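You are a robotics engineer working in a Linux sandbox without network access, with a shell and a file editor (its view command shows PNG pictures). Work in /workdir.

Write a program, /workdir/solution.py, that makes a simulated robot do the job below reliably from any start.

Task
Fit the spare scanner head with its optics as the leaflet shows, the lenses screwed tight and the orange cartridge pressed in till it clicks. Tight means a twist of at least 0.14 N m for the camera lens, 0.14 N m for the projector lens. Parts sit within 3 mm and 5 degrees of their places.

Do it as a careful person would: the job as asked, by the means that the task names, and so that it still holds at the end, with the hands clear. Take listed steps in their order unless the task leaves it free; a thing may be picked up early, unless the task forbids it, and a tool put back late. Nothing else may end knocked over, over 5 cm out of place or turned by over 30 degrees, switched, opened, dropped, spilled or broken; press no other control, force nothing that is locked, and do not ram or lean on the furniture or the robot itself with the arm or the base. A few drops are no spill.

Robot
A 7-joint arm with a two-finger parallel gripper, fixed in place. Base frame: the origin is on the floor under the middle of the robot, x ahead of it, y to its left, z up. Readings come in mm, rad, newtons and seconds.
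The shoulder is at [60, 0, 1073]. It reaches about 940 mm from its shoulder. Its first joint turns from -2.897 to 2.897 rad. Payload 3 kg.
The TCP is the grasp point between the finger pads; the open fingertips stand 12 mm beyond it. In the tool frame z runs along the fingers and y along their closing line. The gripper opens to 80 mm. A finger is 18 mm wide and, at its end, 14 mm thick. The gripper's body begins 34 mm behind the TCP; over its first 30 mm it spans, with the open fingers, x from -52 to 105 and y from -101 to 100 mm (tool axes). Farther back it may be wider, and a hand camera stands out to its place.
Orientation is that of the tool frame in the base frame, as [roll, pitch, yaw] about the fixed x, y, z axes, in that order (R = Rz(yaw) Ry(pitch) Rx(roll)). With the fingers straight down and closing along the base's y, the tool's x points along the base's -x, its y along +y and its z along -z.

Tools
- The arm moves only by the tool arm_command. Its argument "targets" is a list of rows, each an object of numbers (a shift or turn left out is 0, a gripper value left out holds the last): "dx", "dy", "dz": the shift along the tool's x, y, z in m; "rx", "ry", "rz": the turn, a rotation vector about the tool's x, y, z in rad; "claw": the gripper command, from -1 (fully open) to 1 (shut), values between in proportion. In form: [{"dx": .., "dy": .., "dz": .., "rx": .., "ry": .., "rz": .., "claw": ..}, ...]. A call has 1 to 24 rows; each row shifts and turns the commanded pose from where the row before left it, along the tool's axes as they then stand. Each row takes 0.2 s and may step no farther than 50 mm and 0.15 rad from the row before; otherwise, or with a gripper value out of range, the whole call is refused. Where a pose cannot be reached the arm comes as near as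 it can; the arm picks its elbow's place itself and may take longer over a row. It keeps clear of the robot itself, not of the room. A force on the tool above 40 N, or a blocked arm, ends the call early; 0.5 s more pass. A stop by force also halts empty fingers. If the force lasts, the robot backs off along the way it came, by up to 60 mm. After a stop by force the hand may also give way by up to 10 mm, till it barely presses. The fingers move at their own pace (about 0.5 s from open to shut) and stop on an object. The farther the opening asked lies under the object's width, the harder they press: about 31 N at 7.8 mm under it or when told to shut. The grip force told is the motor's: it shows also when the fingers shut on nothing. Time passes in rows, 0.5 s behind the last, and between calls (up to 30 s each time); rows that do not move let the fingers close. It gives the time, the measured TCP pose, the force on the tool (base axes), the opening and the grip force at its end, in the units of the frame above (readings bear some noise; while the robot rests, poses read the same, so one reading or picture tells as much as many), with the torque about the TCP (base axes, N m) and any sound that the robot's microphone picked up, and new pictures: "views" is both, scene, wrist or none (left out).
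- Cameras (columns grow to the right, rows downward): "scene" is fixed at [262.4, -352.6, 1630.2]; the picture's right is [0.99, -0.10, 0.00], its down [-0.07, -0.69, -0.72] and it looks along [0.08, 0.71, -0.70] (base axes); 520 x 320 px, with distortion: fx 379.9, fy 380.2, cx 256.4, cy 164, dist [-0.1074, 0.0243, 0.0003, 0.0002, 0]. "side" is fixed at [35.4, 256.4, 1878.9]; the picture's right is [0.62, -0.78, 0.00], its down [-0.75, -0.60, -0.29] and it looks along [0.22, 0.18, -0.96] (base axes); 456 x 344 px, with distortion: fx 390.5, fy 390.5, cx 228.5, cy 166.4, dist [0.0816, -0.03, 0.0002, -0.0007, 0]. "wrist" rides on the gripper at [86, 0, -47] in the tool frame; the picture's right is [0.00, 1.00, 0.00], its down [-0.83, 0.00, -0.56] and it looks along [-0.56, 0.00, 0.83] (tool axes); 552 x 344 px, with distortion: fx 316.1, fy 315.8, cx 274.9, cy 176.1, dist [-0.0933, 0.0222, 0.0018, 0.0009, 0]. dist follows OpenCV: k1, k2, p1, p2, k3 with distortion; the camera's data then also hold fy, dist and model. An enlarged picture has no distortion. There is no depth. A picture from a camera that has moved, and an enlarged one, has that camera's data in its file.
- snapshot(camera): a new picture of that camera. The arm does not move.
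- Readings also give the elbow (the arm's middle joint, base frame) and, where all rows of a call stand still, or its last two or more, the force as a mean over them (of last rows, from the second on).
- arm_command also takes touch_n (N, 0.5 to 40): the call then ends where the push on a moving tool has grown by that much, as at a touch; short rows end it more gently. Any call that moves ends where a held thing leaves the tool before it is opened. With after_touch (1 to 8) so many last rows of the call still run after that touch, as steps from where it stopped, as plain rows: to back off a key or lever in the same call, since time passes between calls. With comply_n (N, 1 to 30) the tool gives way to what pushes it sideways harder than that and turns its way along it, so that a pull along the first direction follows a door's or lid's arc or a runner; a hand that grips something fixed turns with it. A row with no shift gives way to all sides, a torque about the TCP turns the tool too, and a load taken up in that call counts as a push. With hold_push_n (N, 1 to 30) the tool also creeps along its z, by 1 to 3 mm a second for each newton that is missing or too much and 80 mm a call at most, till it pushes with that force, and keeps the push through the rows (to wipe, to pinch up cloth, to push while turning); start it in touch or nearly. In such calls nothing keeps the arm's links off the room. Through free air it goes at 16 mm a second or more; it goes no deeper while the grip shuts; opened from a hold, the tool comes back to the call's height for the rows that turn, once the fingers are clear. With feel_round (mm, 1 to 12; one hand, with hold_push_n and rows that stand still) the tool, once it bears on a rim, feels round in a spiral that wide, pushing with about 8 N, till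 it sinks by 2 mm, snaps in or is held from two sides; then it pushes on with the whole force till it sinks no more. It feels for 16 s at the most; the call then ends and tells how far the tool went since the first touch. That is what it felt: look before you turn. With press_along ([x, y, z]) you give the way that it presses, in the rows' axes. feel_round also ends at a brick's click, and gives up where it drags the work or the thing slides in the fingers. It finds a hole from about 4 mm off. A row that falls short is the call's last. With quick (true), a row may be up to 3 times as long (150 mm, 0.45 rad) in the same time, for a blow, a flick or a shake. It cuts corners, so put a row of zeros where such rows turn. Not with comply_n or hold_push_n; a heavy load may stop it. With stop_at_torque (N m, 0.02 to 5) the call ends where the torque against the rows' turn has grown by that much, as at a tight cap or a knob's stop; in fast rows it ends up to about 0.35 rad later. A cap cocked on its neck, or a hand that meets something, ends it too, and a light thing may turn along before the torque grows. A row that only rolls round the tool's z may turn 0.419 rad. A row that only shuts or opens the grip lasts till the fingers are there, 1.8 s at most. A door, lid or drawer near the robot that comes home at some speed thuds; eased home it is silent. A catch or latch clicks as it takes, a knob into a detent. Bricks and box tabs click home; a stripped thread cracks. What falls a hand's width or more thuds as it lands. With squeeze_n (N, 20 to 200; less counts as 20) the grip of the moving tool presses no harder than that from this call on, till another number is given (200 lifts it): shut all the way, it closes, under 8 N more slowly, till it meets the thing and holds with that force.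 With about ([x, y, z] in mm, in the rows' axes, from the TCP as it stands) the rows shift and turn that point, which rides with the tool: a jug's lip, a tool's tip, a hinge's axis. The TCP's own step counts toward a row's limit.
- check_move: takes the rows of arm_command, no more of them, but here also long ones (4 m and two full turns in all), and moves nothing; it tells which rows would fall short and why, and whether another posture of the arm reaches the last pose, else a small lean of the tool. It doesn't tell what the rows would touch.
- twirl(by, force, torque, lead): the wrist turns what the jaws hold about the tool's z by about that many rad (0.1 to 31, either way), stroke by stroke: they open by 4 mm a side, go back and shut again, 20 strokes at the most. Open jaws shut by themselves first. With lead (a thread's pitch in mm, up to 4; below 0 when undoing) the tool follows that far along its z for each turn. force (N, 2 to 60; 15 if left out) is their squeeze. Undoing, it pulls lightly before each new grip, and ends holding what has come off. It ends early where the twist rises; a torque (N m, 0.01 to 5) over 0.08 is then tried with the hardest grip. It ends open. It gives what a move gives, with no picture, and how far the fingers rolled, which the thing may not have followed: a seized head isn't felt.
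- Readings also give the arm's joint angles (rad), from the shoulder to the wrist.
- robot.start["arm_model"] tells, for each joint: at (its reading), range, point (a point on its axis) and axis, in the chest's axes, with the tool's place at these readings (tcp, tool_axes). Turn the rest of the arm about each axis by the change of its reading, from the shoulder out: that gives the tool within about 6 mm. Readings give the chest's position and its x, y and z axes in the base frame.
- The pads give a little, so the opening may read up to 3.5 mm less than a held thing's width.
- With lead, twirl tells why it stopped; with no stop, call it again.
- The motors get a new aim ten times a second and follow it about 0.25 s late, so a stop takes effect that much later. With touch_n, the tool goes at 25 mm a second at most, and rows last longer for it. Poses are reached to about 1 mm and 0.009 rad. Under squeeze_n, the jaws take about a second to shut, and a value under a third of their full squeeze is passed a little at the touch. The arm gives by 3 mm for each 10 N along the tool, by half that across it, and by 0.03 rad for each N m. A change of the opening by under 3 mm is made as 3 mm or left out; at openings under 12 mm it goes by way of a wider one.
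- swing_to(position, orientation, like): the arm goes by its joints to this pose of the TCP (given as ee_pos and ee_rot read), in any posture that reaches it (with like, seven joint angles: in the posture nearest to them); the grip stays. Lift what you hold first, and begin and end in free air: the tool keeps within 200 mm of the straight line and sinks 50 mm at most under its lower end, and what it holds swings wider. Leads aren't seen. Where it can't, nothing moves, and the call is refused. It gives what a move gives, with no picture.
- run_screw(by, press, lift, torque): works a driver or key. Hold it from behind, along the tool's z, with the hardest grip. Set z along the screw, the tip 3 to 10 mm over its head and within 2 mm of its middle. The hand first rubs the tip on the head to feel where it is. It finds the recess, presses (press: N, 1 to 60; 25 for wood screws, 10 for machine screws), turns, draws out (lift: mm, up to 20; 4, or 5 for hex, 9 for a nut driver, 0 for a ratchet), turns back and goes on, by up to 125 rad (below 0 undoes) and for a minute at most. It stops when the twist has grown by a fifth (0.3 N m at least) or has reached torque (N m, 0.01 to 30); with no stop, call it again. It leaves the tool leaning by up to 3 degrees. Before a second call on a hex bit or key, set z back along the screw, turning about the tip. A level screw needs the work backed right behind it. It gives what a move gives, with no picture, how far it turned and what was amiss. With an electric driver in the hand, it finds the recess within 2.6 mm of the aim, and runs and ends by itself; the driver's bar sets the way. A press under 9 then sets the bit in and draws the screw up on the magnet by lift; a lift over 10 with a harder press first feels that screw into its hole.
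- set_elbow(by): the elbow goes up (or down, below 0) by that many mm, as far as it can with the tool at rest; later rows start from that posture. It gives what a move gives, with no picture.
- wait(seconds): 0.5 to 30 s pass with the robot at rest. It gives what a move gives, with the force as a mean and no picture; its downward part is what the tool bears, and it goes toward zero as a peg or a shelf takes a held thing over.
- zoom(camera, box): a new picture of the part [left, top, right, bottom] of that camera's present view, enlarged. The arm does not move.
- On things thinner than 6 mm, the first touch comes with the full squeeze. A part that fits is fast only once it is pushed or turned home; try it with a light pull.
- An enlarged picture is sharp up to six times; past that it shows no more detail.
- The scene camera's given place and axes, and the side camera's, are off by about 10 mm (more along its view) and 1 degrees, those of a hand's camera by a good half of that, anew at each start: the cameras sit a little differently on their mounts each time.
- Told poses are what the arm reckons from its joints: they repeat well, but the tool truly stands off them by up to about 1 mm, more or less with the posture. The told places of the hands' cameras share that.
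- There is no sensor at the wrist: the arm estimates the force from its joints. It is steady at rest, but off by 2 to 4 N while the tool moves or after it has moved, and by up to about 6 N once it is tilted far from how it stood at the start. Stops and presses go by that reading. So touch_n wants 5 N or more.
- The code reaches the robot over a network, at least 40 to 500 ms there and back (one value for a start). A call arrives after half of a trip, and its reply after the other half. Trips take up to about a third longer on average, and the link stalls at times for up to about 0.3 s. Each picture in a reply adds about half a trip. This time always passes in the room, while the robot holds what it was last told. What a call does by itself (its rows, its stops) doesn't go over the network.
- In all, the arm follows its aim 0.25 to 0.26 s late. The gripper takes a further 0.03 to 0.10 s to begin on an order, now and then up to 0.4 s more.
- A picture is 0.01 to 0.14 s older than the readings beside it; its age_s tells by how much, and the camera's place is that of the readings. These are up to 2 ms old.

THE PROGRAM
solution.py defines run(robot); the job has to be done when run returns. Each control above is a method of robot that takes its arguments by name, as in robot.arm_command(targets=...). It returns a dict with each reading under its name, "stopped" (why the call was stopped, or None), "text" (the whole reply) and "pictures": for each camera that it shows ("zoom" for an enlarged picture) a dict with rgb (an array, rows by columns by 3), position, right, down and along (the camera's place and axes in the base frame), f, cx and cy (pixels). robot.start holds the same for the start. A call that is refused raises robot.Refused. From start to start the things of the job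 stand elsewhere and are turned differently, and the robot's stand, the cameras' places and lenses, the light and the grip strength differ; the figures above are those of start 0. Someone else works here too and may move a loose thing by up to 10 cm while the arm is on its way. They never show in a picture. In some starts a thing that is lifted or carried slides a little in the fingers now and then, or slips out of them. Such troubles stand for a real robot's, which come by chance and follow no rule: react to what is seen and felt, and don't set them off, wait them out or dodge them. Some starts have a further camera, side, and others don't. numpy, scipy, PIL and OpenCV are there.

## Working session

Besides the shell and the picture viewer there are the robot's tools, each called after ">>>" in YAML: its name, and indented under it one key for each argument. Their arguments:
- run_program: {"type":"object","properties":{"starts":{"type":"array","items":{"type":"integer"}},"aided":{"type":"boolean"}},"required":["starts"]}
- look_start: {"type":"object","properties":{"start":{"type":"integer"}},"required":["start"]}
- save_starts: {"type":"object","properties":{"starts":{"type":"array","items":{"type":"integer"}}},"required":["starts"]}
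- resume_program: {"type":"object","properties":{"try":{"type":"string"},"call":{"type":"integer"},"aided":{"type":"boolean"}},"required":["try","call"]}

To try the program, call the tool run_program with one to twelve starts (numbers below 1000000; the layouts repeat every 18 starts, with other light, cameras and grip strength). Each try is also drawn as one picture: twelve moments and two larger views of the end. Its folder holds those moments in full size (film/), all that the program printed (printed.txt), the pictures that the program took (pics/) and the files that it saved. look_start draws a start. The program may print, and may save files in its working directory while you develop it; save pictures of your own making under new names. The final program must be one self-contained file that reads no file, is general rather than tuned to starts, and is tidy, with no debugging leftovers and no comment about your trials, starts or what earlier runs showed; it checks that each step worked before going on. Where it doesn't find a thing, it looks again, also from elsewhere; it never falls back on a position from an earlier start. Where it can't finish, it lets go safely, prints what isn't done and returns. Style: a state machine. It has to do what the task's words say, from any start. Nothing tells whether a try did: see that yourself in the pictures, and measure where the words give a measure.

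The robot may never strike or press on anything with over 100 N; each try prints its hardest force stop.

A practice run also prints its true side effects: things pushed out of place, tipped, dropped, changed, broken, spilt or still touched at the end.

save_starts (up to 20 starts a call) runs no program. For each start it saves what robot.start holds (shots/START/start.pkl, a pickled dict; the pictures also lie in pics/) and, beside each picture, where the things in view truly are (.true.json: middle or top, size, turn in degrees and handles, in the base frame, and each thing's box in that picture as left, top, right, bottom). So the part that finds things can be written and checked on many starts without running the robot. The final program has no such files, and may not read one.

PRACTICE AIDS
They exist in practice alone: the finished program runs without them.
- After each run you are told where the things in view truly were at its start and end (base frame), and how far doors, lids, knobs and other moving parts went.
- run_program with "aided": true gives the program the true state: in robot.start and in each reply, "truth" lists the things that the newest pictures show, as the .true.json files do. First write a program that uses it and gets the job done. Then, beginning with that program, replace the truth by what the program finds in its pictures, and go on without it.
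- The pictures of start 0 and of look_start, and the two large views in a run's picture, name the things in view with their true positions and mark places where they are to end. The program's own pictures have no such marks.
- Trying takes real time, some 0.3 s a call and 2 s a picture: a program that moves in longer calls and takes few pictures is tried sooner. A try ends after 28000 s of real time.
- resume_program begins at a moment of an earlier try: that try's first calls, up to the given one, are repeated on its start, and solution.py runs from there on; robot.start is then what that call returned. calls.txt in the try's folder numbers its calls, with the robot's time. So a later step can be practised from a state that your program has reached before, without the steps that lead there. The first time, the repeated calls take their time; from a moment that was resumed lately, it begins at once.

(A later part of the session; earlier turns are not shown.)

```bash
cd /workdir && cat src/e_job.py
```

```text
# ---------------------------------------------------------------- the job

STEPS = (*((FILTER, y) for y in MOUNTS_Y),
         *zip((CAMERA, PROJECTOR, CAMERA), MOUNTS_Y),
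         (GUARD, MOUNTS_Y[1]),
         *((HOOD, y) for y in MOUNTS_Y),
         (CARTRIDGE, PORT_Y))
CALIBRATION_POSES = ((-30, 25, 180, 0, 0, 0), (-20, 60, 150, 0.9, 0, 0), (-20, 50, 140, 0, 0, -0.3),
                     (-25, 25, 140, 0, 0.4, 0), (-10, 25, 112, 0, 0, 0), (-50, 25, 150, 0, -0.25, 0),
                     (-20, 0, 140, 0, 0, 0.3), (-20, -10, 150, -0.9, 0, 0))
SURVEY_POSES = ((-105, -300, 270, 0, 0.15, 0), (-105, 0, 270, 0, 0.15, 0), (-105, 300, 270, 0, 0.15, 0))
SEARCH_POSES = ((-60, 400, 230, 0.3, 0, 0), (-30, 250, 230, -0.5, 0, 0), (-150, 130, 230, 0, 0.2, 0),
                (-150, -130, 230, 0, 0.2, 0), (-30, -250, 230, 0.5, 0, 0), (-60, -400, 230, -0.3, 0, 0))
SEAT_VIEWS = ((-50, 0, 85, 0, -0.25, 0), (-35, -25, 85, 0.6, -0.1, 0))
PARK_POSE = (-110, 0, 260, 0, 0, 0)
STROKE = 2.4
GUARD_LEAN = 0.08
MOST_SETBACKS, MOST_APPROACHES = 6, 24


class Job:
    """The state machine: each state is a method that returns the next state."""

    def __init__(self, robot):
        self.arm = Arm(robot)
        self.bench = Bench(self.arm)
        self.calibrated = False
        self.target = None      # the loose part that the hand is after
        self.grasp = None
        self.held = None        # the part in the hand, in the tool frame
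        self.goal = None        # the tool pose that seats the held part
        self.setbacks = 0       # this and the next two start afresh with each step
        self.tried = []         # the grasp poses that the hand has gone for
        self.shunned = []       # where nothing is to be set down

    def run(self):
        state = self.find_head
        while state:
            try:
                state = state()
            except (Setback, self.arm.robot.Refused) as setback:
                print(f"{state.__name__}: {setback}")
                self.setbacks += 1
                if state == self.give_up:
                    break
                state = self.recover if self.setbacks <= MOST_SETBACKS else self.give_up
        left = STEPS[len(self.bench.fitted):]
        print("Not done: " + ", ".join(kind.name for kind, _ in left) if left else "The head is fitted.")

    @property
    def seat(self):
        kind, y = STEPS[len(self.bench.fitted)]
        return standing(kind, 0, y, kind.seat)

    @property
    def kind(self):
        return self.seat.kind

    @property
    def holding(self):
        return self.held is not None and self.arm.width > max(self.grasp.width - 6, 0.8)

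    def observe(self):
        view = self.arm.look()
        self.bench.note(view, dict.fromkeys(kind for kind, _ in STEPS[len(self.bench.fitted):]))
        return view

    def follow(self, way, opening=None):
        for pose in way:
            self.arm.move(pose, opening=opening)

    def travel(self, goal):
        """Go to goal by a clear way, if there is one."""
        way = self.bench.way_to(goal, self.arm.width, self.held)
        self.follow(way or [])
        return way is not None

    def let_go(self, opening):
        self.arm.grip(opening)
        self.held = None

    # ---- taking stock

    def find_head(self):
        """Find the head from afar, then its mounts from above."""
        arm = self.arm
        pictures = arm.robot.start["pictures"]
        if self.setbacks:
            pictures = {name: arm.robot.snapshot(camera=name)["pictures"][name] for name in pictures}
        blocks = sorted((block for picture in pictures.values()
                         for block in green_blocks(View(picture, camera_frame(picture)))),
                        key=lambda block: block[0])
        if not blocks:
            arm.move(arm.aim + 0.5 * YAW)
            raise Setback("the head is not in sight")
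        _, middle, along = blocks[self.setbacks % len(blocks)]
        yaw = heading(middle) + wrap(2 * (along + np.pi / 2 - heading(middle))) / 2
        arm.shift_bench(inv(arm.bench) @ frame((*middle, USUAL_TABLE_HEIGHT), (0, 0, yaw)))
        self.follow([np.r_[-110, arm.aim[1], 260, arm.aim[3:]], (-90, MOUNTS_Y[1], 230, 0, 0, 0)])
        row = row_of_three(candidates(arm.look(), MOUNT, lambda spots: np.abs(spots[:, 0]) < 110,
                                      MOUNT_HEIGHT))
        if not row:
            raise Setback("the mounts are not in sight")
        arm.shift_bench(frame((*row[0][:2], 0), (0, 0, row[1] % np.pi - np.pi / 2))
                        @ frame((0, -MOUNTS_Y[1], 0)))
        return self.calibrate

    def calibrate(self):
        shots = []
        for pose in CALIBRATION_POSES:
            self.arm.move(pose)
            shots.append((self.arm.look(), self.arm.tool))
        self.arm.calibrate(shots)
        self.arm.move(self.arm.aim + 60 * UP)
        self.calibrated, self.setbacks = True, 0
        return self.survey

    def survey(self):
        """Look over the whole table, and from more places while the next part is missing."""
        for count, pose in enumerate(SURVEY_POSES + SEARCH_POSES, 1):
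            if self.travel(pose):
                self.observe()
            if count >= len(SURVEY_POSES) and any(part.kind is self.kind for part in self.bench.loose):
                return self.choose
        raise Setback(f"no {self.kind.name} is to be seen")

    # ---- picking up

    def choose(self):
        """Pick the part for the next step, or one that stands in its way, and go over it."""
        parts = sorted((part for part in self.bench.loose if part.kind is self.kind),
                       key=lambda part: norm(part.middle - self.arm.shoulder))
        if not parts:
            return self.survey
        if len(self.tried) > MOST_APPROACHES:
            print(f"choose: the {self.kind.name} does not come to hand")
            return self.give_up
        if any(self.approach(part) for part in parts):
            return self.sight
        self.shunned.append(Solid(frame(parts[0].middle), (160, 100)))
        if any(self.approach(other) for other in dict.fromkeys(self.bench.blockers(parts[0]))):
            return self.sight
        raise Setback(f"the {self.kind.name} cannot be reached")

    def approach(self, part):
        """Go over the part with the fingers open, for a grasp that has not failed twice."""
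        for grasp in self.bench.grasps(part):
            if sum(grasp.resembles(pose) for pose in self.tried) >= 2:
                continue
            way = self.bench.way_to(backed(grasp.pose, HOVER), max(grasp.opening, self.arm.width),
                                    then=[grasp.pose])
            if way is not None:
                self.target, self.grasp = part, grasp
                self.tried.append(grasp.pose)
                self.follow(way, grasp.opening)
                return True
        return False

    def track(self, view):
        """Let the grasp follow the target as the view shows it. Tells whether it may still be there."""
        whole = len(outline(view, self.target)[0])
        view.screens = self.bench.obstacles()
        if view.read(view.free, outline(view, self.target)[1]).sum() < 0.3 * whole:
            return True
        part = fitted(view, slid(view, self.target, 8), ON_TABLE)
        if part.support < 0.6 or norm(part.middle - self.target.middle) > 8:
            return False
        motion = part.place @ inv(self.target.place)
        if part.upright and part.kind is not GUARD:
            motion = frame(part.middle - self.target.middle)
        self.grasp.pose = tool_pose(motion @ tool_frame(self.grasp.pose), self.grasp.pose[3])
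        self.target.place = part.place
        return True

    def sight(self):
        """Measure the part from above and again from close by; if it has moved, plan anew."""
        arm, bench, grasp = self.arm, self.bench, self.grasp
        view = self.observe()
        bench.loose = [part for part in bench.loose if part.kind is not self.target.kind
                       or norm(part.middle - self.target.middle) > 8]
        if not self.track(view):
            return self.choose
        if bench.clearance([grasp.pose, backed(grasp.pose, 30)], grasp.opening) < 0.5:
            bench.loose.append(self.target)
            return self.choose
        arm.move(backed(grasp.pose, CLOSE))
        if self.track(arm.look()):
            return self.take
        arm.move(backed(grasp.pose, HOVER))
        self.observe()
        return self.choose

    def take(self):
        arm, grasp = self.arm, self.grasp
        if not arm.feel(grasp.pose, near=1.5):
            raise Setback("something is in the way of the fingers")
        arm.grip(0)
        if not max(grasp.width - 5, 0.8) < arm.width < grasp.width + 2.5 + 30 * norm(grasp.skew):
            raise Setback(f"the fingers did not close on the {self.target.kind.name}")
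        self.held = grasp.hold(self.target, arm.tool)
        arm.move(arm.aim + 40 * UP if grasp.purpose == "fit" else backed(grasp.pose, 25) + 20 * UP, step=20)
        return self.bring if grasp.purpose == "fit" and self.held.kind is self.kind else self.set_down

    def set_down(self):
        """Put the held part where, and the way round that, it is easy to take."""
        arm = self.arm
        for _, (pose, part) in zip(range(12), self.bench.rests(self.held, self.grasp, self.shunned)):
            way = self.bench.way_to(pose + 30 * UP, arm.width, self.held, then=[pose])
            if way is not None:
                self.shunned.append(Solid(frame(part.middle), (5, 100)))
                self.follow(way)
                arm.look()
                if not arm.feel(pose - 4 * UP, near=9) or not self.holding:
                    raise Setback(f"the {part.kind.name} did not come down on the table")
                self.let_go(self.grasp.opening)
                self.bench.loose.append(part)
                arm.move(arm.aim + 50 * UP, step=25)
                return self.choose
        raise Setback(f"there is no free place for the {self.held.kind.name}")

    # ---- fitting

    def seated_pose(self, yaw):
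        """The tool pose at which the held part sits in its seat.

        The guard goes in with the hand leaning a little away from the leaflet.
        """
        place = self.seat.place
        if self.kind is GUARD:
            pivot = frame((0, 0, GUARD.seat + 4))
            place = (frame((0, 0, GUARD.radius * GUARD_LEAN)) @ pivot
                     @ frame(turn=(0, -GUARD_LEAN, 0)) @ inv(pivot) @ place)
        tool = tool_frame([0, 0, 0, yaw, 0, 0])
        tool = frame(turn=np.cross(tool[:3, :3] @ self.held.axis, place[:3, 2])) @ tool
        tool[:3, 3] = place[:3, 3] - tool[:3, :3] @ self.held.middle
        return tool_pose(tool, yaw)

    def bring(self):
        """Carry the part over its seat."""
        yaw = {GUARD: np.copysign(np.pi / 2, self.grasp.pose[3]), CARTRIDGE: 0.8,
               CAMERA: STROKE / 2, PROJECTOR: STROKE / 2}.get(self.kind, 0)
        self.goal = self.seated_pose(yaw)
        if not self.travel(self.goal + (self.kind.entry + 16) * UP):
            raise Setback(f"there is no way to the seat of the {self.kind.name}")
        self.arm.look()
        self.arm.sounds = ""
        return self.insert

    def insert(self):
        """Lower the part till it bears; where it has caught on a rim, feel for the way in."""
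        arm = self.arm
        allowed = 4.5 if self.kind is CARTRIDGE else 2.5
        for _ in range(4):
            arm.advance(self.goal - 4 * UP, step=4, touch_n=TOUCH)
            if not self.holding:
                raise Setback(f"the {self.kind.name} slipped out of the fingers")
            if arm.pose[2] - self.goal[2] < allowed:
                self.let_go(self.grasp.width + 10)
                return self.fastening
            arm.command([{}] * 3, arm.aim, hold_push_n=12, feel_round=3)
            self.goal[:2] = arm.pose[:2]
        raise Setback(f"the {self.kind.name} does not go in")

    @property
    def fastening(self):
        """The state that follows once the part is set in."""
        return self.screw if self.kind in LENSES else self.press if self.kind is CARTRIDGE else self.inspect

    def screw(self):
        """Turn the lens in, stroke by stroke, slowly toward the end, till it is tight."""
        arm, thread, turned = self.arm, THREAD_TURNS * 2 * np.pi, 0.
        while turned < thread + 4 * np.pi:
            sunk = THREAD_DEPTH * min(turned / thread, 1)
            arm.roll(arm.aim[3] - STROKE / 2, 0.4)
            arm.move(grip_at(self.seat.middle, self.kind.seat + self.kind.tips - sunk, STROKE / 2))
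            arm.grip(0)
            if abs(arm.width - self.kind.width) > 4:
                raise Setback(f"the {self.kind.name} is not on its mount")
            start, idle, tight = arm.pose[3], arm.reply["ft_torque"][2], False
            if turned < thread - 1:
                free = arm.roll(min(STROKE, thread - 0.6 - turned), 0.4, stop_at_torque=0.45)
            else:
                free = arm.roll(STROKE - 0.1, 0.1, stop_at_torque=0.4)
            turned += start - arm.pose[3]
            if not free and turned > thread - 0.5:
                arm.roll(0.12, 0.02)
                tight = arm.reply["ft_torque"][2] - idle > 0.3
            arm.grip(self.kind.width + 10)
            if tight:
                return self.next_step
        raise Setback(f"the {self.kind.name} does not come tight")

    def press(self):
        """Push on the cartridge's cap with the shut fingers till it clicks."""
        arm = self.arm
        home = grip_at(self.seat.middle, CARTRIDGE.seat + CARTRIDGE.height, arm.aim[3])
        arm.move(home + 15 * UP, step=25)
        arm.grip(0)
        arm.advance(home - 2 * UP, step=3, touch_n=TOUCH)
        for force in (24, 30):
            arm.command([{}] * 10, arm.aim, hold_push_n=force)
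            if "snap" in arm.sounds or "click" in arm.sounds:
                return self.next_step
        raise Setback("the cartridge did not click")

    def inspect(self):
        """See that the part sits in its seat; take it again if it is perched over it."""
        seat = self.seat
        self.back_off()
        for offset in SEAT_VIEWS:
            if not self.travel(np.r_[seat.middle, 0, 0, 0] + offset):
                continue
            view = self.arm.look()
            view.screens = self.bench.fixtures()
            part = at_seat(view, seat)
            if part.support > 0.35 and part.middle[2] - seat.middle[2] < 30:
                return self.next_step
        raise Setback(f"the {self.kind.name} is not in its seat")

    def next_step(self):
        self.back_off()
        self.bench.fitted.append(Part(self.kind, nudged(
            self.seat.place, -THREAD_DEPTH * (self.kind in LENSES) * UP)))
        self.setbacks, self.tried, self.shunned = 0, [], []
        return self.choose if len(self.bench.fitted) < len(STEPS) else self.park

    # ---- ending, and getting over a setback

    def back_off(self):
        """Draw a low hand back along its fingers, or straight up if that leaves more room."""
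        arm = self.arm
        if arm.aim[2] < 140:
            arm.move(max((arm.aim + 60 * UP, backed(arm.aim, 60)), key=lambda pose: self.bench.clearance(
                between(arm.aim, pose, 30, 1), arm.width)), step=20)

    def recover(self):
        if not self.calibrated:
            return self.find_head
        if not self.holding:
            self.let_go(self.grasp.opening if self.grasp else FULLY_OPEN)
        self.back_off()
        return self.set_down if self.holding else self.survey

    def give_up(self):
        """Put down what is held, if need be just where the hand is, and draw back."""
        if self.holding:
            with suppress(Setback):
                self.set_down()
        if self.holding:
            self.arm.feel(self.arm.aim * (1 - UP))
            self.let_go(self.grasp.opening)
        self.back_off()
        self.travel(PARK_POSE)

    def park(self):
        self.travel(PARK_POSE)
        self.arm.look()


def run(robot):
    Job(robot).run()
```

```bash
cd /workdir && cat src/dev.py off.py fk.py plan_test.py t6.py
```

```text
# ================================================================ development harness
import pickle, time, traceback
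np.set_printoptions(precision=2, suppress=True, linewidth=200)
LOG = []
TRACE = open('trace.txt', 'w', buffering=1)
def trace(*a): print(*a, file=TRACE)
class Proxy:
    def __init__(s, robot):
        s.robot = robot; s.start = robot.start; s.Refused = robot.Refused; s.n = 0; s.job = None
    def __getattr__(s, name):
        def call(**kw):
            s.n += 1
            r = getattr(s.robot, name)(**kw)
            j = s.job
            if name == 'check_move':
                trace(f'  #{s.n} check', r['text'][:260].replace('\n', ' | ')); return r
            if 'ee_pos' in r:
                T = inv(j.arm.bench) @ frame(r['ee_pos'], Rotation.from_euler('xyz', r['ee_rot']).as_rotvec())
                p = tool_pose(T, j.arm.aim[3])
                extra = [l for l in r['text'].split('\n') if l.startswith(('heard', 'the tool went'))]
                opts = {k: v for k, v in kw.items() if k != 'targets'}
                trace(f"  #{s.n} t{r['t']:.0f} n{len(kw.get('targets', []))} [{p[0]:.1f} {p[1]:.1f} {p[2]:.1f} | {p[3]:.3f} {p[4]:.3f} {p[5]:.3f}] F{r['ft_force']} Tz{r['ft_torque'][2]} w{r['width']} q7 {r['joint angles'][6]:.2f}", opts or '', (r['stopped'] or '')[11:75], extra or '')
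            if r.get('pictures'):
                tr = [(t['name'], apply(inv(j.arm.bench), t['centre']).round(1), t['tilt'] if 'tilt' in t else None) for t in r.get('truth', [])]
                LOG.append(dict(n=s.n, state=getattr(j, 'state_name', ''), reply={k: v for k, v in r.items()}, bench=j.arm.bench.copy(), mount=j.arm.mount.copy(), yaw=j.arm.aim[3], held=j.held and (j.held.kind.name, j.held.place.copy()), step=len(j.bench.fitted), target=j.target and (j.target.kind.name, j.target.place.copy()), loose=[(q.kind.name, q.place.copy()) for q in j.bench.loose]))
                if getattr(j, 'target', None) is not None and tr:
                    near = min(tr, key=lambda t: norm(t[1] - (j.target.middle if not j.held else apply(T, j.held.middle))))
                    trace('      truth', *near, '' if not j.held else f'in tool {apply(inv(T), near[1])}')
            return r
        return call
def dev_run(robot, main):
    t0 = time.time(); c0 = time.process_time()
    proxy = Proxy(robot)
    try:
        main(proxy)
    except Exception:
        traceback.print_exc()
    finally:
        pickle.dump(LOG, open('log.pkl', 'wb'))
        print('real', round(time.time() - t0), 'cpu', round(time.process_time() - c0), time.strftime('%H:%M:%S', time.gmtime(t0)))

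def wrap_state(name):
    f = getattr(Job, name)
    def g(self):
        self.state_name = name
        trace(f'== {name} step {len(self.bench.fitted)} cpu {time.process_time():.0f}')
        try:
            r = f(self)
        except Exception as e:
            trace('   !!', repr(e)); raise
        if name == 'survey': trace('   loose', [(q.kind.name[:4], *q.middle[:2].round().astype(int).tolist()) for q in self.bench.loose])
        if name == 'sight' and self.target: trace('   target', self.target.kind.name, self.target.middle, self.target.axis, self.grasp.purpose, self.grasp.pose, self.grasp.width, self.grasp.spare)
        if name == 'take': trace('   held', self.held.middle, self.held.axis)
        if name == 'bring': trace('   goal', self.goal)
        return r
    g.__name__ = name
    setattr(Job, name, g)
for _n in [k for k, f in vars(Job).items() if callable(f) and f.__code__.co_argcount == 1 and k not in ('run', 'observe', 'back_off')]: wrap_state(_n)
FITS = []; _fitted = fitted
def fitted(*a):
    FITS[:] = [_fitted(*a)]; return FITS[0]
_at_seat = at_seat
def at_seat(view, seat):
    p = _at_seat(view, seat); trace('   at_seat', p.kind.name, round(float(p.support), 2), p.middle - seat.middle, p.axis); return p
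_track = Job.track
def track(self, view):
    old = self.target.middle.copy(); FITS.clear(); r = _track(self, view); trace('   track', r, *((round(float(FITS[-1].support), 2), FITS[-1].middle - old) if FITS else ('hidden',))); return r
Job.track = track
def run(robot):
    def main(proxy):
        proxy.job = Job(proxy); proxy.job.run()
    dev_run(robot, main)
import sys,pickle,time,glob
for f in ('a_base','b_vision','c_arm','d_plan','e_job'): exec(open(f'/workdir/src/{f}.py').read())
np.set_printoptions(precision=2,suppress=True,linewidth=200)
def load(run): return pickle.load(open(glob.glob(f'/workdir/runs/{run}*/log.pkl')[0] if not run[-1].isdigit() or '_' not in run else f'/workdir/runs/{run}/log.pkl','rb'))
def tool_of(e):
    r=e['reply']; return inv(e['bench'])@frame(r['ee_pos'],Rotation.from_euler('xyz',r['ee_rot']).as_rotvec())
def view_of(e):
    r=e['reply']; T=tool_of(e)
    cover=[apply(T,f*[1.15,1,1.1]) for f in fingers(r['width']-2)]
    return View(r['pictures']['wrist'],T@e['mount'],cover)
def draw(e,parts=(),s=2,free=False,label=True):
    view=view_of(e); rgb=e['reply']['pictures']['wrist']['rgb'].copy()
    if free: rgb[(view.free==0)&(cv2.dilate(view.free,np.ones((3,3)))>0)]=(0,255,255)
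    im=cv2.resize(rgb,None,fx=s,fy=s,interpolation=cv2.INTER_CUBIC)
    for p in parts:
        for q in outline(view,p)[1]: cv2.circle(im,tuple(((q+.5)*s-.5).round().astype(int).tolist()),1,(255,0,0),-1)
        if label: cv2.putText(im,f'{p.kind.name[:4]} {p.support:.2f}',tuple((view.project(p.middle)*s+[10,-20]).astype(int).tolist()),0,.5,(0,255,0),1)
    cv2.putText(im,f"{e['n']} {e['state']}",(4,14),0,.5,(255,255,0),1)
    return im
def sheet(ims,cols=2,scale=1,out='v/a.png'):
    ims=list(ims)
    while len(ims)%cols: ims.append(ims[0]*0)
    im=np.vstack([np.hstack(ims[k:k+cols]) for k in range(0,len(ims),cols)]); cv2.imwrite('/workdir/'+out,cv2.resize(im,None,fx=scale,fy=scale,interpolation=cv2.INTER_AREA)[...,::-1])
KINDS={k.name:k for k in (FILTER,CAMERA,PROJECTOR,GUARD,HOOD,CARTRIDGE)}
from off import *
def fk(model, start, q):
    """joint points (base frame)"""
    C=np.eye(4); C[:3,:3]=np.array(start['chest axes']).T; C[:3,3]=start['chest position']
    M=np.eye(4); pts=[]; axes=[]
    for at,p,a,qi in zip(model['at'],model['point'],model['axis'],q):
        pts.append(apply(C@M,p)); axes.append((C@M)[:3,:3]@a)
        M=M@frame(p)@frame(turn=np.array(a)*(qi-at))@frame(-np.array(p))
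    return np.array(pts),np.array(axes),apply(C@M,model['tcp'])
if __name__=='__main__':
    st=pickle.load(open('shots/16/start.pkl','rb')); m=st['arm_model']; print(m)
    L=load('016_start34')
    for e in L:
        if e['n'] in (397,438,445,452):
            r=e['reply']; pts,axes,tcp=fk(m,st,r['joint angles']); B=inv(e['bench'])
            arm=Arm.__new__(Arm); arm.shoulder=apply(B,pts[1]); pose=tool_pose(tool_of(e),e['yaw'])
            print(e['n'],pose,r['joint angles']); print(apply(B,pts).round(),'tcp',apply(B,tcp).round(),'elbow',apply(B,r['elbow']).round(),'model wrist',arm.posture(pose))
from off import *
from tr import truth
HEAD={0:(378,400),2:(520,470),6:(590,470),8:(520,470),9:(484,470),10:(555,435)}
class FakeRobot:
    Refused=KeyError
    def __init__(s,st): s.start=st
    def check_move(s,targets): return {'text':'ok'}
NAME={'blue filter':FILTER,'lens hood':HOOD,'yellow lens guard':GUARD,'camera lens':CAMERA,'projector lens':PROJECTOR,'drying cartridge':CARTRIDGE}
for i in map(int,sys.argv[1:]):
    st=pickle.load(open(f'shots/{i}/start.pkl','rb')); T=truth(i); h=[t for t in T if 'head' in t['name']]
    m,a=(h[0]['centre'][:2],np.radians(h[0]['yaw']+90)) if h else (HEAD[i],np.pi/4)
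    arm=Arm(FakeRobot(st)); arm.shift_bench(frame((*m,740),(0,0,a))); b=Bench(arm)
    for t in T:
        if t['name'] in NAME:
            k=NAME[t['name']]; c=apply(inv(arm.bench),t['centre']); y=np.radians(t['yaw'])-a
            b.loose.append(lying(k,c[0],c[1],y+np.pi) if k is CARTRIDGE else standing(k,c[0],c[1],yaw=y-np.pi/2))
    out=[]; t0=time.time(); arm.aim=np.array(PARK_POSE,float)
    for kind,y in STEPS:
        part=sorted([p for p in b.loose if p.kind is kind],key=lambda p:norm(p.middle-arm.shoulder))[0]
        for _ in range(3):
            g=None
            for g in b.grasps(part):
                w=b.way_to(backed(g.pose,HOVER),g.opening)
                if w is not None: break
            if g is None or w is None: out.append(f'{kind.name[:4]}{part.middle[:2].round()} NONE'); break
            room=b.clearance([g.pose],g.opening,but=part)
            if g.purpose!='fit' or room<6 or abs(g.pose[3])>1.8: out.append(f'{kind.name[:4]}{part.middle[:2].round()} {g.purpose} {g.pose[3:]} w{g.width:.0f}+{g.spare:.0f} room {room:.0f} {"" if arm.reaches(g.pose) else "HARD"}')
            b.loose.remove(part); arm.aim=g.pose+40*UP
            if g.purpose=='fit': break
            held=part.seen_from(inv(tool_frame(g.square)))
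            for pose,part in b.rests(held,g,[]):
                if b.way_to(pose+30*UP,g.width,held) is not None: break
            else: out.append('NO REST'); break
            out[-1]+=f' -> {pose[:2]} {pose[3]:.1f}'; b.loose.append(part); arm.aim=pose+50*UP
        b.fitted.append(standing(kind,0,y,kind.seat)); arm.aim=np.array([0,y,200,0,0,0.])
    print(i,round(time.time()-t0),'s',*[o for o in out if 'stand' not in o and ('guar' not in o or 'shift' not in o) or 'HARD' in o],sep='\n   ' )
src=open('/workdir/plan_test.py').read()
exec(src[:src.index('for i in map')])
def setup(i):
    st=pickle.load(open(f'shots/{i}/start.pkl','rb')); T=truth(i); h=[t for t in T if 'head' in t['name']]
    m,a=(h[0]['centre'][:2],np.radians(h[0]['yaw']+90)) if h else (HEAD[i],np.pi/4)
    arm=Arm(FakeRobot(st)); arm.shift_bench(frame((*m,740),(0,0,a))); b=Bench(arm); parts=[]
    for t in T:
        if t['name'] in NAME:
            k=NAME[t['name']]; c=apply(inv(arm.bench),t['centre']); y=np.radians(t['yaw'])-a
            parts.append(lying(k,c[0],c[1],y+np.pi) if k is CARTRIDGE else standing(k,c[0],c[1],yaw=y-np.pi/2))
    return arm,b,parts
if __name__=='__main__':
  rng=np.random.default_rng(0)
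  for i,xy in [((16,(103,-245)),(11,(134,262))),((17,(154,297)),(6,(124,-264)))][int(sys.argv[1])]:
    arm,b,parts=setup(i); part=min(parts,key=lambda p:norm(p.middle[:2]-xy)); k=part.kind; res=[]
    print(i,k.name,part.middle,part.axis,'shoulder',arm.shoulder)
    for _ in range(25000):
        yaw=rng.uniform(-2.9,4); p=rng.uniform(-.45,1.05); r=rng.choice([0,rng.uniform(-.3,.3)]); short=rng.choice([0,4,8]); sp=rng.choice([8,16]); info=''
        back=np.array([np.cos(yaw),np.sin(yaw),0])*np.sign(p)*short
        if k is CARTRIDGE:
            sk=wrap(2*(yaw-heading(part.axis)))/2; 
            if abs(sk)<.55: w=24; e=rng.choice([-14,0,14]); pt=part.middle+part.axis*e; sp+=20*abs(sk); info=f'sk{sk:.2f} e{e}'
            elif abs(sk)>1.25: w=38; pt=part.middle; info=f'len {sk:.2f}'; sp+=20*(1.57-abs(sk))
            else: continue
            pose=grip_at(pt+back,3,yaw,p,r,w)
        elif k is HOOD:
            side=rng.choice([-1,1]); r=side*rng.uniform(0,.6); w=3.5; pose=grip_at(part.middle+side*25*np.array([-np.sin(yaw),np.cos(yaw),0]),8,yaw,p,r)
        else:
            w=k.width; tips=k.tips if not r else k.tips-6; pose=grip_at(part.middle+back,tips,yaw,p,r,w); 
        g=Grasp(pose,w,'shift',sp); way=[g.pose,g.backed(30),g.backed(95)]
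        c=b.clearance(way,g.opening)
        if c>0 and arm.reaches(way[0],-.6) and arm.reaches(way[2],-.6): res.append((c,f'room {c:.1f} {pose[3:]} short {short} spare {sp:.0f} {info} easy {arm.reaches(way[0])}'))
    res.sort(reverse=True); print(len(res),*[r[1] for r in res[:7]],sep='\n  ')
```

```bash
cd /workdir && ls runs | tail -40; cat last.sh; sed -n 1,60p runs/016_start20/trace.txt | cut -c1-220
```

```text
005_start1
006_start1
007_start1
008_start1
009_start1
010_start1
011_start1
012_start1
013_start14
013_start16
013_start3
013_start6
014_start0
014_start3
014_start4
014_start7
015_start1
015_start10
015_start11
015_start14
015_start15
015_start16
015_start17
015_start2
015_start5
015_start6
016_start20
016_start23
016_start26
016_start27
016_start29
016_start30
016_start31
016_start32
016_start34
016_start36
016_start39
016_start40
017_start29
018_start34
#!/bin/bash
cd /workdir; ls -d runs/* | sort | tail -1
== find_head step 0 cpu 0
  #1 t1 n2 [-110.0 122.5 260.2 | -0.777 0.004 0.004] F[-0.7, -1.0, -0.3] Tz-0.12 w80.1 q7 1.08   
  #2 t3 n6 [-90.4 24.7 229.8 | 0.003 0.002 -0.002] F[1.5, -0.5, 0.9] Tz0.06 w80.1 q7 0.13   
  #3 t4 n1 [-90.4 24.7 230.0 | -0.002 0.002 0.001] F[1.5, -0.5, 1.0] Tz0.07 w80.1 q7 0.13 {'views': 'wrist'}  
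== calibrate step 0 cpu 2
  #4 t7 n2 [-30.2 25.0 179.8 | -0.005 0.003 0.001] F[-0.7, -2.1, 0.8] Tz0.02 w80.1 q7 0.15   
  #5 t8 n1 [-30.2 25.0 180.0 | -0.005 0.002 0.001] F[-0.7, -2.1, 0.9] Tz0.03 w80.1 q7 0.15 {'views': 'wrist'}  
  #6 t10 n7 [-19.5 60.1 150.5 | 0.904 -0.002 0.006] F[0.3, -0.1, 0.4] Tz0.21 w80.1 q7 -0.65   
  #7 t12 n1 [-19.7 60.1 150.2 | 0.902 -0.002 0.004] F[0.5, -0.3, 0.2] Tz0.11 w80.1 q7 -0.65 {'views': 'wrist'}  
  #8 t14 n7 [-20.1 50.2 139.8 | 0.001 0.000 -0.300] F[0.5, 0.4, -1.2] Tz0.06 w80.1 q7 -0.13   
  #9 t15 n1 [-20.0 50.2 139.8 | 0.003 0.000 -0.300] F[0.5, 0.3, -1.2] Tz0.06 w80.1 q7 -0.13 {'views': 'wrist'}  
  #10 t17 n4 [-25.2 24.1 139.7 | -0.000 0.396 -0.002] F[1.1, -1.3, 0.1] Tz0.0 w80.1 q7 0.12   
  #11 t18 n1 [-24.7 24.8 139.4 | 0.001 0.396 -0.004] F[1.2, -1.0, -0.2] Tz-0.05 w80.1 q7 0.11 {'views': 'wrist'}  
  #12 t20 n3 [-10.2 25.0 112.3 | -0.002 0.007 -0.002] F[2.2, -0.5, 1.7] Tz0.14 w80.1 q7 0.14   
  #13 t21 n1 [-10.4 25.1 112.2 | -0.002 0.004 -0.002] F[1.8, -0.7, 0.7] Tz0.1 w80.1 q7 0.14 {'views': 'wrist'}  
  #14 t22 n2 [-50.3 25.3 150.4 | 0.005 -0.253 -0.002] F[-0.8, -1.0, 1.0] Tz0.1 w80.1 q7 0.21   
  #15 t23 n1 [-50.0 25.0 150.0 | 0.003 -0.250 -0.002] F[-0.9, -0.7, 1.0] Tz0.11 w80.1 q7 0.21 {'views': 'wrist'}  
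  #16 t25 n3 [-20.2 -0.1 140.0 | -0.000 0.000 0.304] F[-0.7, -0.3, 1.5] Tz0.14 w80.1 q7 0.35   
  #17 t26 n1 [-20.4 0.1 139.9 | 0.001 -0.002 0.304] F[-0.6, -0.3, 1.5] Tz0.14 w80.1 q7 0.35 {'views': 'wrist'}  
  #18 t29 n7 [-20.2 -10.2 149.8 | -0.904 0.000 0.002] F[0.0, -0.4, 1.9] Tz-0.08 w80.1 q7 0.90   
  #19 t30 n1 [-19.6 -9.9 150.0 | -0.901 -0.002 0.000] F[-0.4, -0.1, 1.8] Tz0.07 w80.1 q7 0.90 {'views': 'wrist'}  
  #20 t32 n2 [-20.0 -12.5 210.9 | -0.906 -0.002 0.000] F[-0.2, -0.3, 0.2] Tz0.05 w80.1 q7 0.92   
== survey step 0 cpu 3
  #21 check every row is in reach
  #22 t34 n2 [-20.0 -12.3 270.3 | -0.906 -0.002 0.000] F[-0.1, -1.1, -0.6] Tz-0.04 w80.1 q7 0.93   
  #23 t36 n7 [-105.2 -300.1 269.8 | 0.003 0.148 -0.002] F[-1.7, -0.9, 0.9] Tz0.09 w80.1 q7 -0.44   
  #24 t37 n1 [-104.5 -299.7 269.2 | -0.002 0.148 0.002] F[-1.1, -0.5, 0.7] Tz0.08 w80.1 q7 -0.43 {'views': 'wrist'}  
  #25 check every row is in reach
  #26 t42 n1 [-104.5 -299.7 269.3 | -0.002 0.148 0.002] F[-1.1, -0.4, 0.7] Tz0.08 w80.1 q7 -0.43   
  #27 t44 n7 [-105.0 0.2 270.2 | -0.002 0.153 0.002] F[-0.2, -0.9, 0.2] Tz0.03 w80.1 q7 0.09   
  #28 t45 n1 [-104.8 0.1 270.3 | -0.004 0.153 0.000] F[-0.1, -0.8, 0.3] Tz0.03 w80.1 q7 0.09 {'views': 'wrist'}  
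  #29 check every row is in reach
  #30 t51 n7 [-105.0 299.7 269.8 | -0.004 0.154 0.006] F[0.7, -2.4, -0.2] Tz0.02 w80.1 q7 0.56   
  #31 t52 n1 [-105.1 299.6 269.9 | -0.004 0.154 0.002] F[0.5, -2.1, -0.2] Tz-0.03 w80.1 q7 0.55   
  #32 t53 n1 [-105.1 299.6 269.9 | -0.002 0.154 0.002] F[0.5, -2.1, -0.2] Tz-0.03 w80.1 q7 0.55 {'views': 'wrist'}  
   loose [('filt', 50, 200), ('came', 4, 314), ('proj', -121, 406), ('came', -142, 141), ('filt', 104, 270), ('filt', -91, 308), ('hood', 28, -251), ('hood', -65, -224), ('guar', -107, -46), ('hood', -100, -320), ('cart'
== choose step 0 cpu 11
  #33 check every row is in reach
  #34 t59 n2 [-91.4 307.4 270.0 | -0.158 -0.000 0.000] F[-0.7, -2.3, -1.1] Tz0.15 w41.1 q7 0.75   
  #35 t61 n4 [-90.3 308.6 118.0 | -0.154 -0.003 -0.004] F[0.1, -0.9, 2.1] Tz0.08 w41.1 q7 0.75   
== sight step 0 cpu 13
  #36 t62 n1 [-90.9 308.5 117.5 | -0.154 -0.002 -0.002] F[0.6, -0.8, 1.4] Tz0.02 w41.1 q7 0.75 {'views': 'wrist'}  
      truth blue filter [-90.3 308.2   9.6] 0 
   track True 1.0 [-0.04 -0.16  0.  ]
  #37 t66 n2 [-90.3 308.7 57.9 | -0.162 -0.004 -0.004] F[-1.2, -1.4, 0.9] Tz0.03 w41.1 q7 0.76   
  #38 t67 n1 [-91.2 308.4 58.0 | -0.162 -0.004 -0.002] F[-1.2, -1.3, 0.5] Tz0.02 w41.1 q7 0.76 {'views': 'wrist'}  
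      truth blue filter [-90.3 308.2   9.6] 0 
   track True 1.0 [-0.03  0.16  0.  ]
   target filter [-91.12 308.02   9.  ] [0. 0. 1.] fit [-91.12 308.02  22.    -0.16  -0.    -0.  ] 25 16
== take step 0 cpu 15
  #39 t70 n10 [-91.3 308.7 22.5 | -0.162 -0.004 -0.002] F[-0.5, -1.0, 0.5] Tz0.2 w41.1 q7 0.76 {'touch_n': 8}  
  #40 t71 n1 [-91.4 308.7 22.0 | -0.162 -0.002 -0.002] F[-0.6, -1.0, 0.5] Tz0.21 w24.0 q7 0.76   
  #41 t72 n2 [-91.5 308.4 61.3 | -0.162 -0.002 -0.002] F[0.3, -1.4, 0.6] Tz-0.06 w24.0 q7 0.76   
   held [-0.37  0.   13.05] [-0.  0. -1.]
== bring step 0 cpu 15
  #42 check every row is in reach
  #43 t74 n1 [-90.9 307.5 100.7 | -0.162 -0.002 -0.002] F[-0.4, -1.0, -1.9] Tz0.14 w24.0 q7 0.76   
  #44 t76 n5 [0.3 116.0 101.2 | -0.002 0.002 -0.002] F[-1.1, -0.8, 0.7] Tz0.14 w24.0 q7 0.29   
  #45 t76 n1 [0.6 115.3 100.9 | 0.003 0.000 -0.000] F[-0.9, -0.9, 0.4] Tz0.03 w24.0 q7 0.28 {'views': 'wrist'}  
      truth blue filter [  0.9 115.1  88.6] 0 in tool [-0.29 -0.17 12.35]
```

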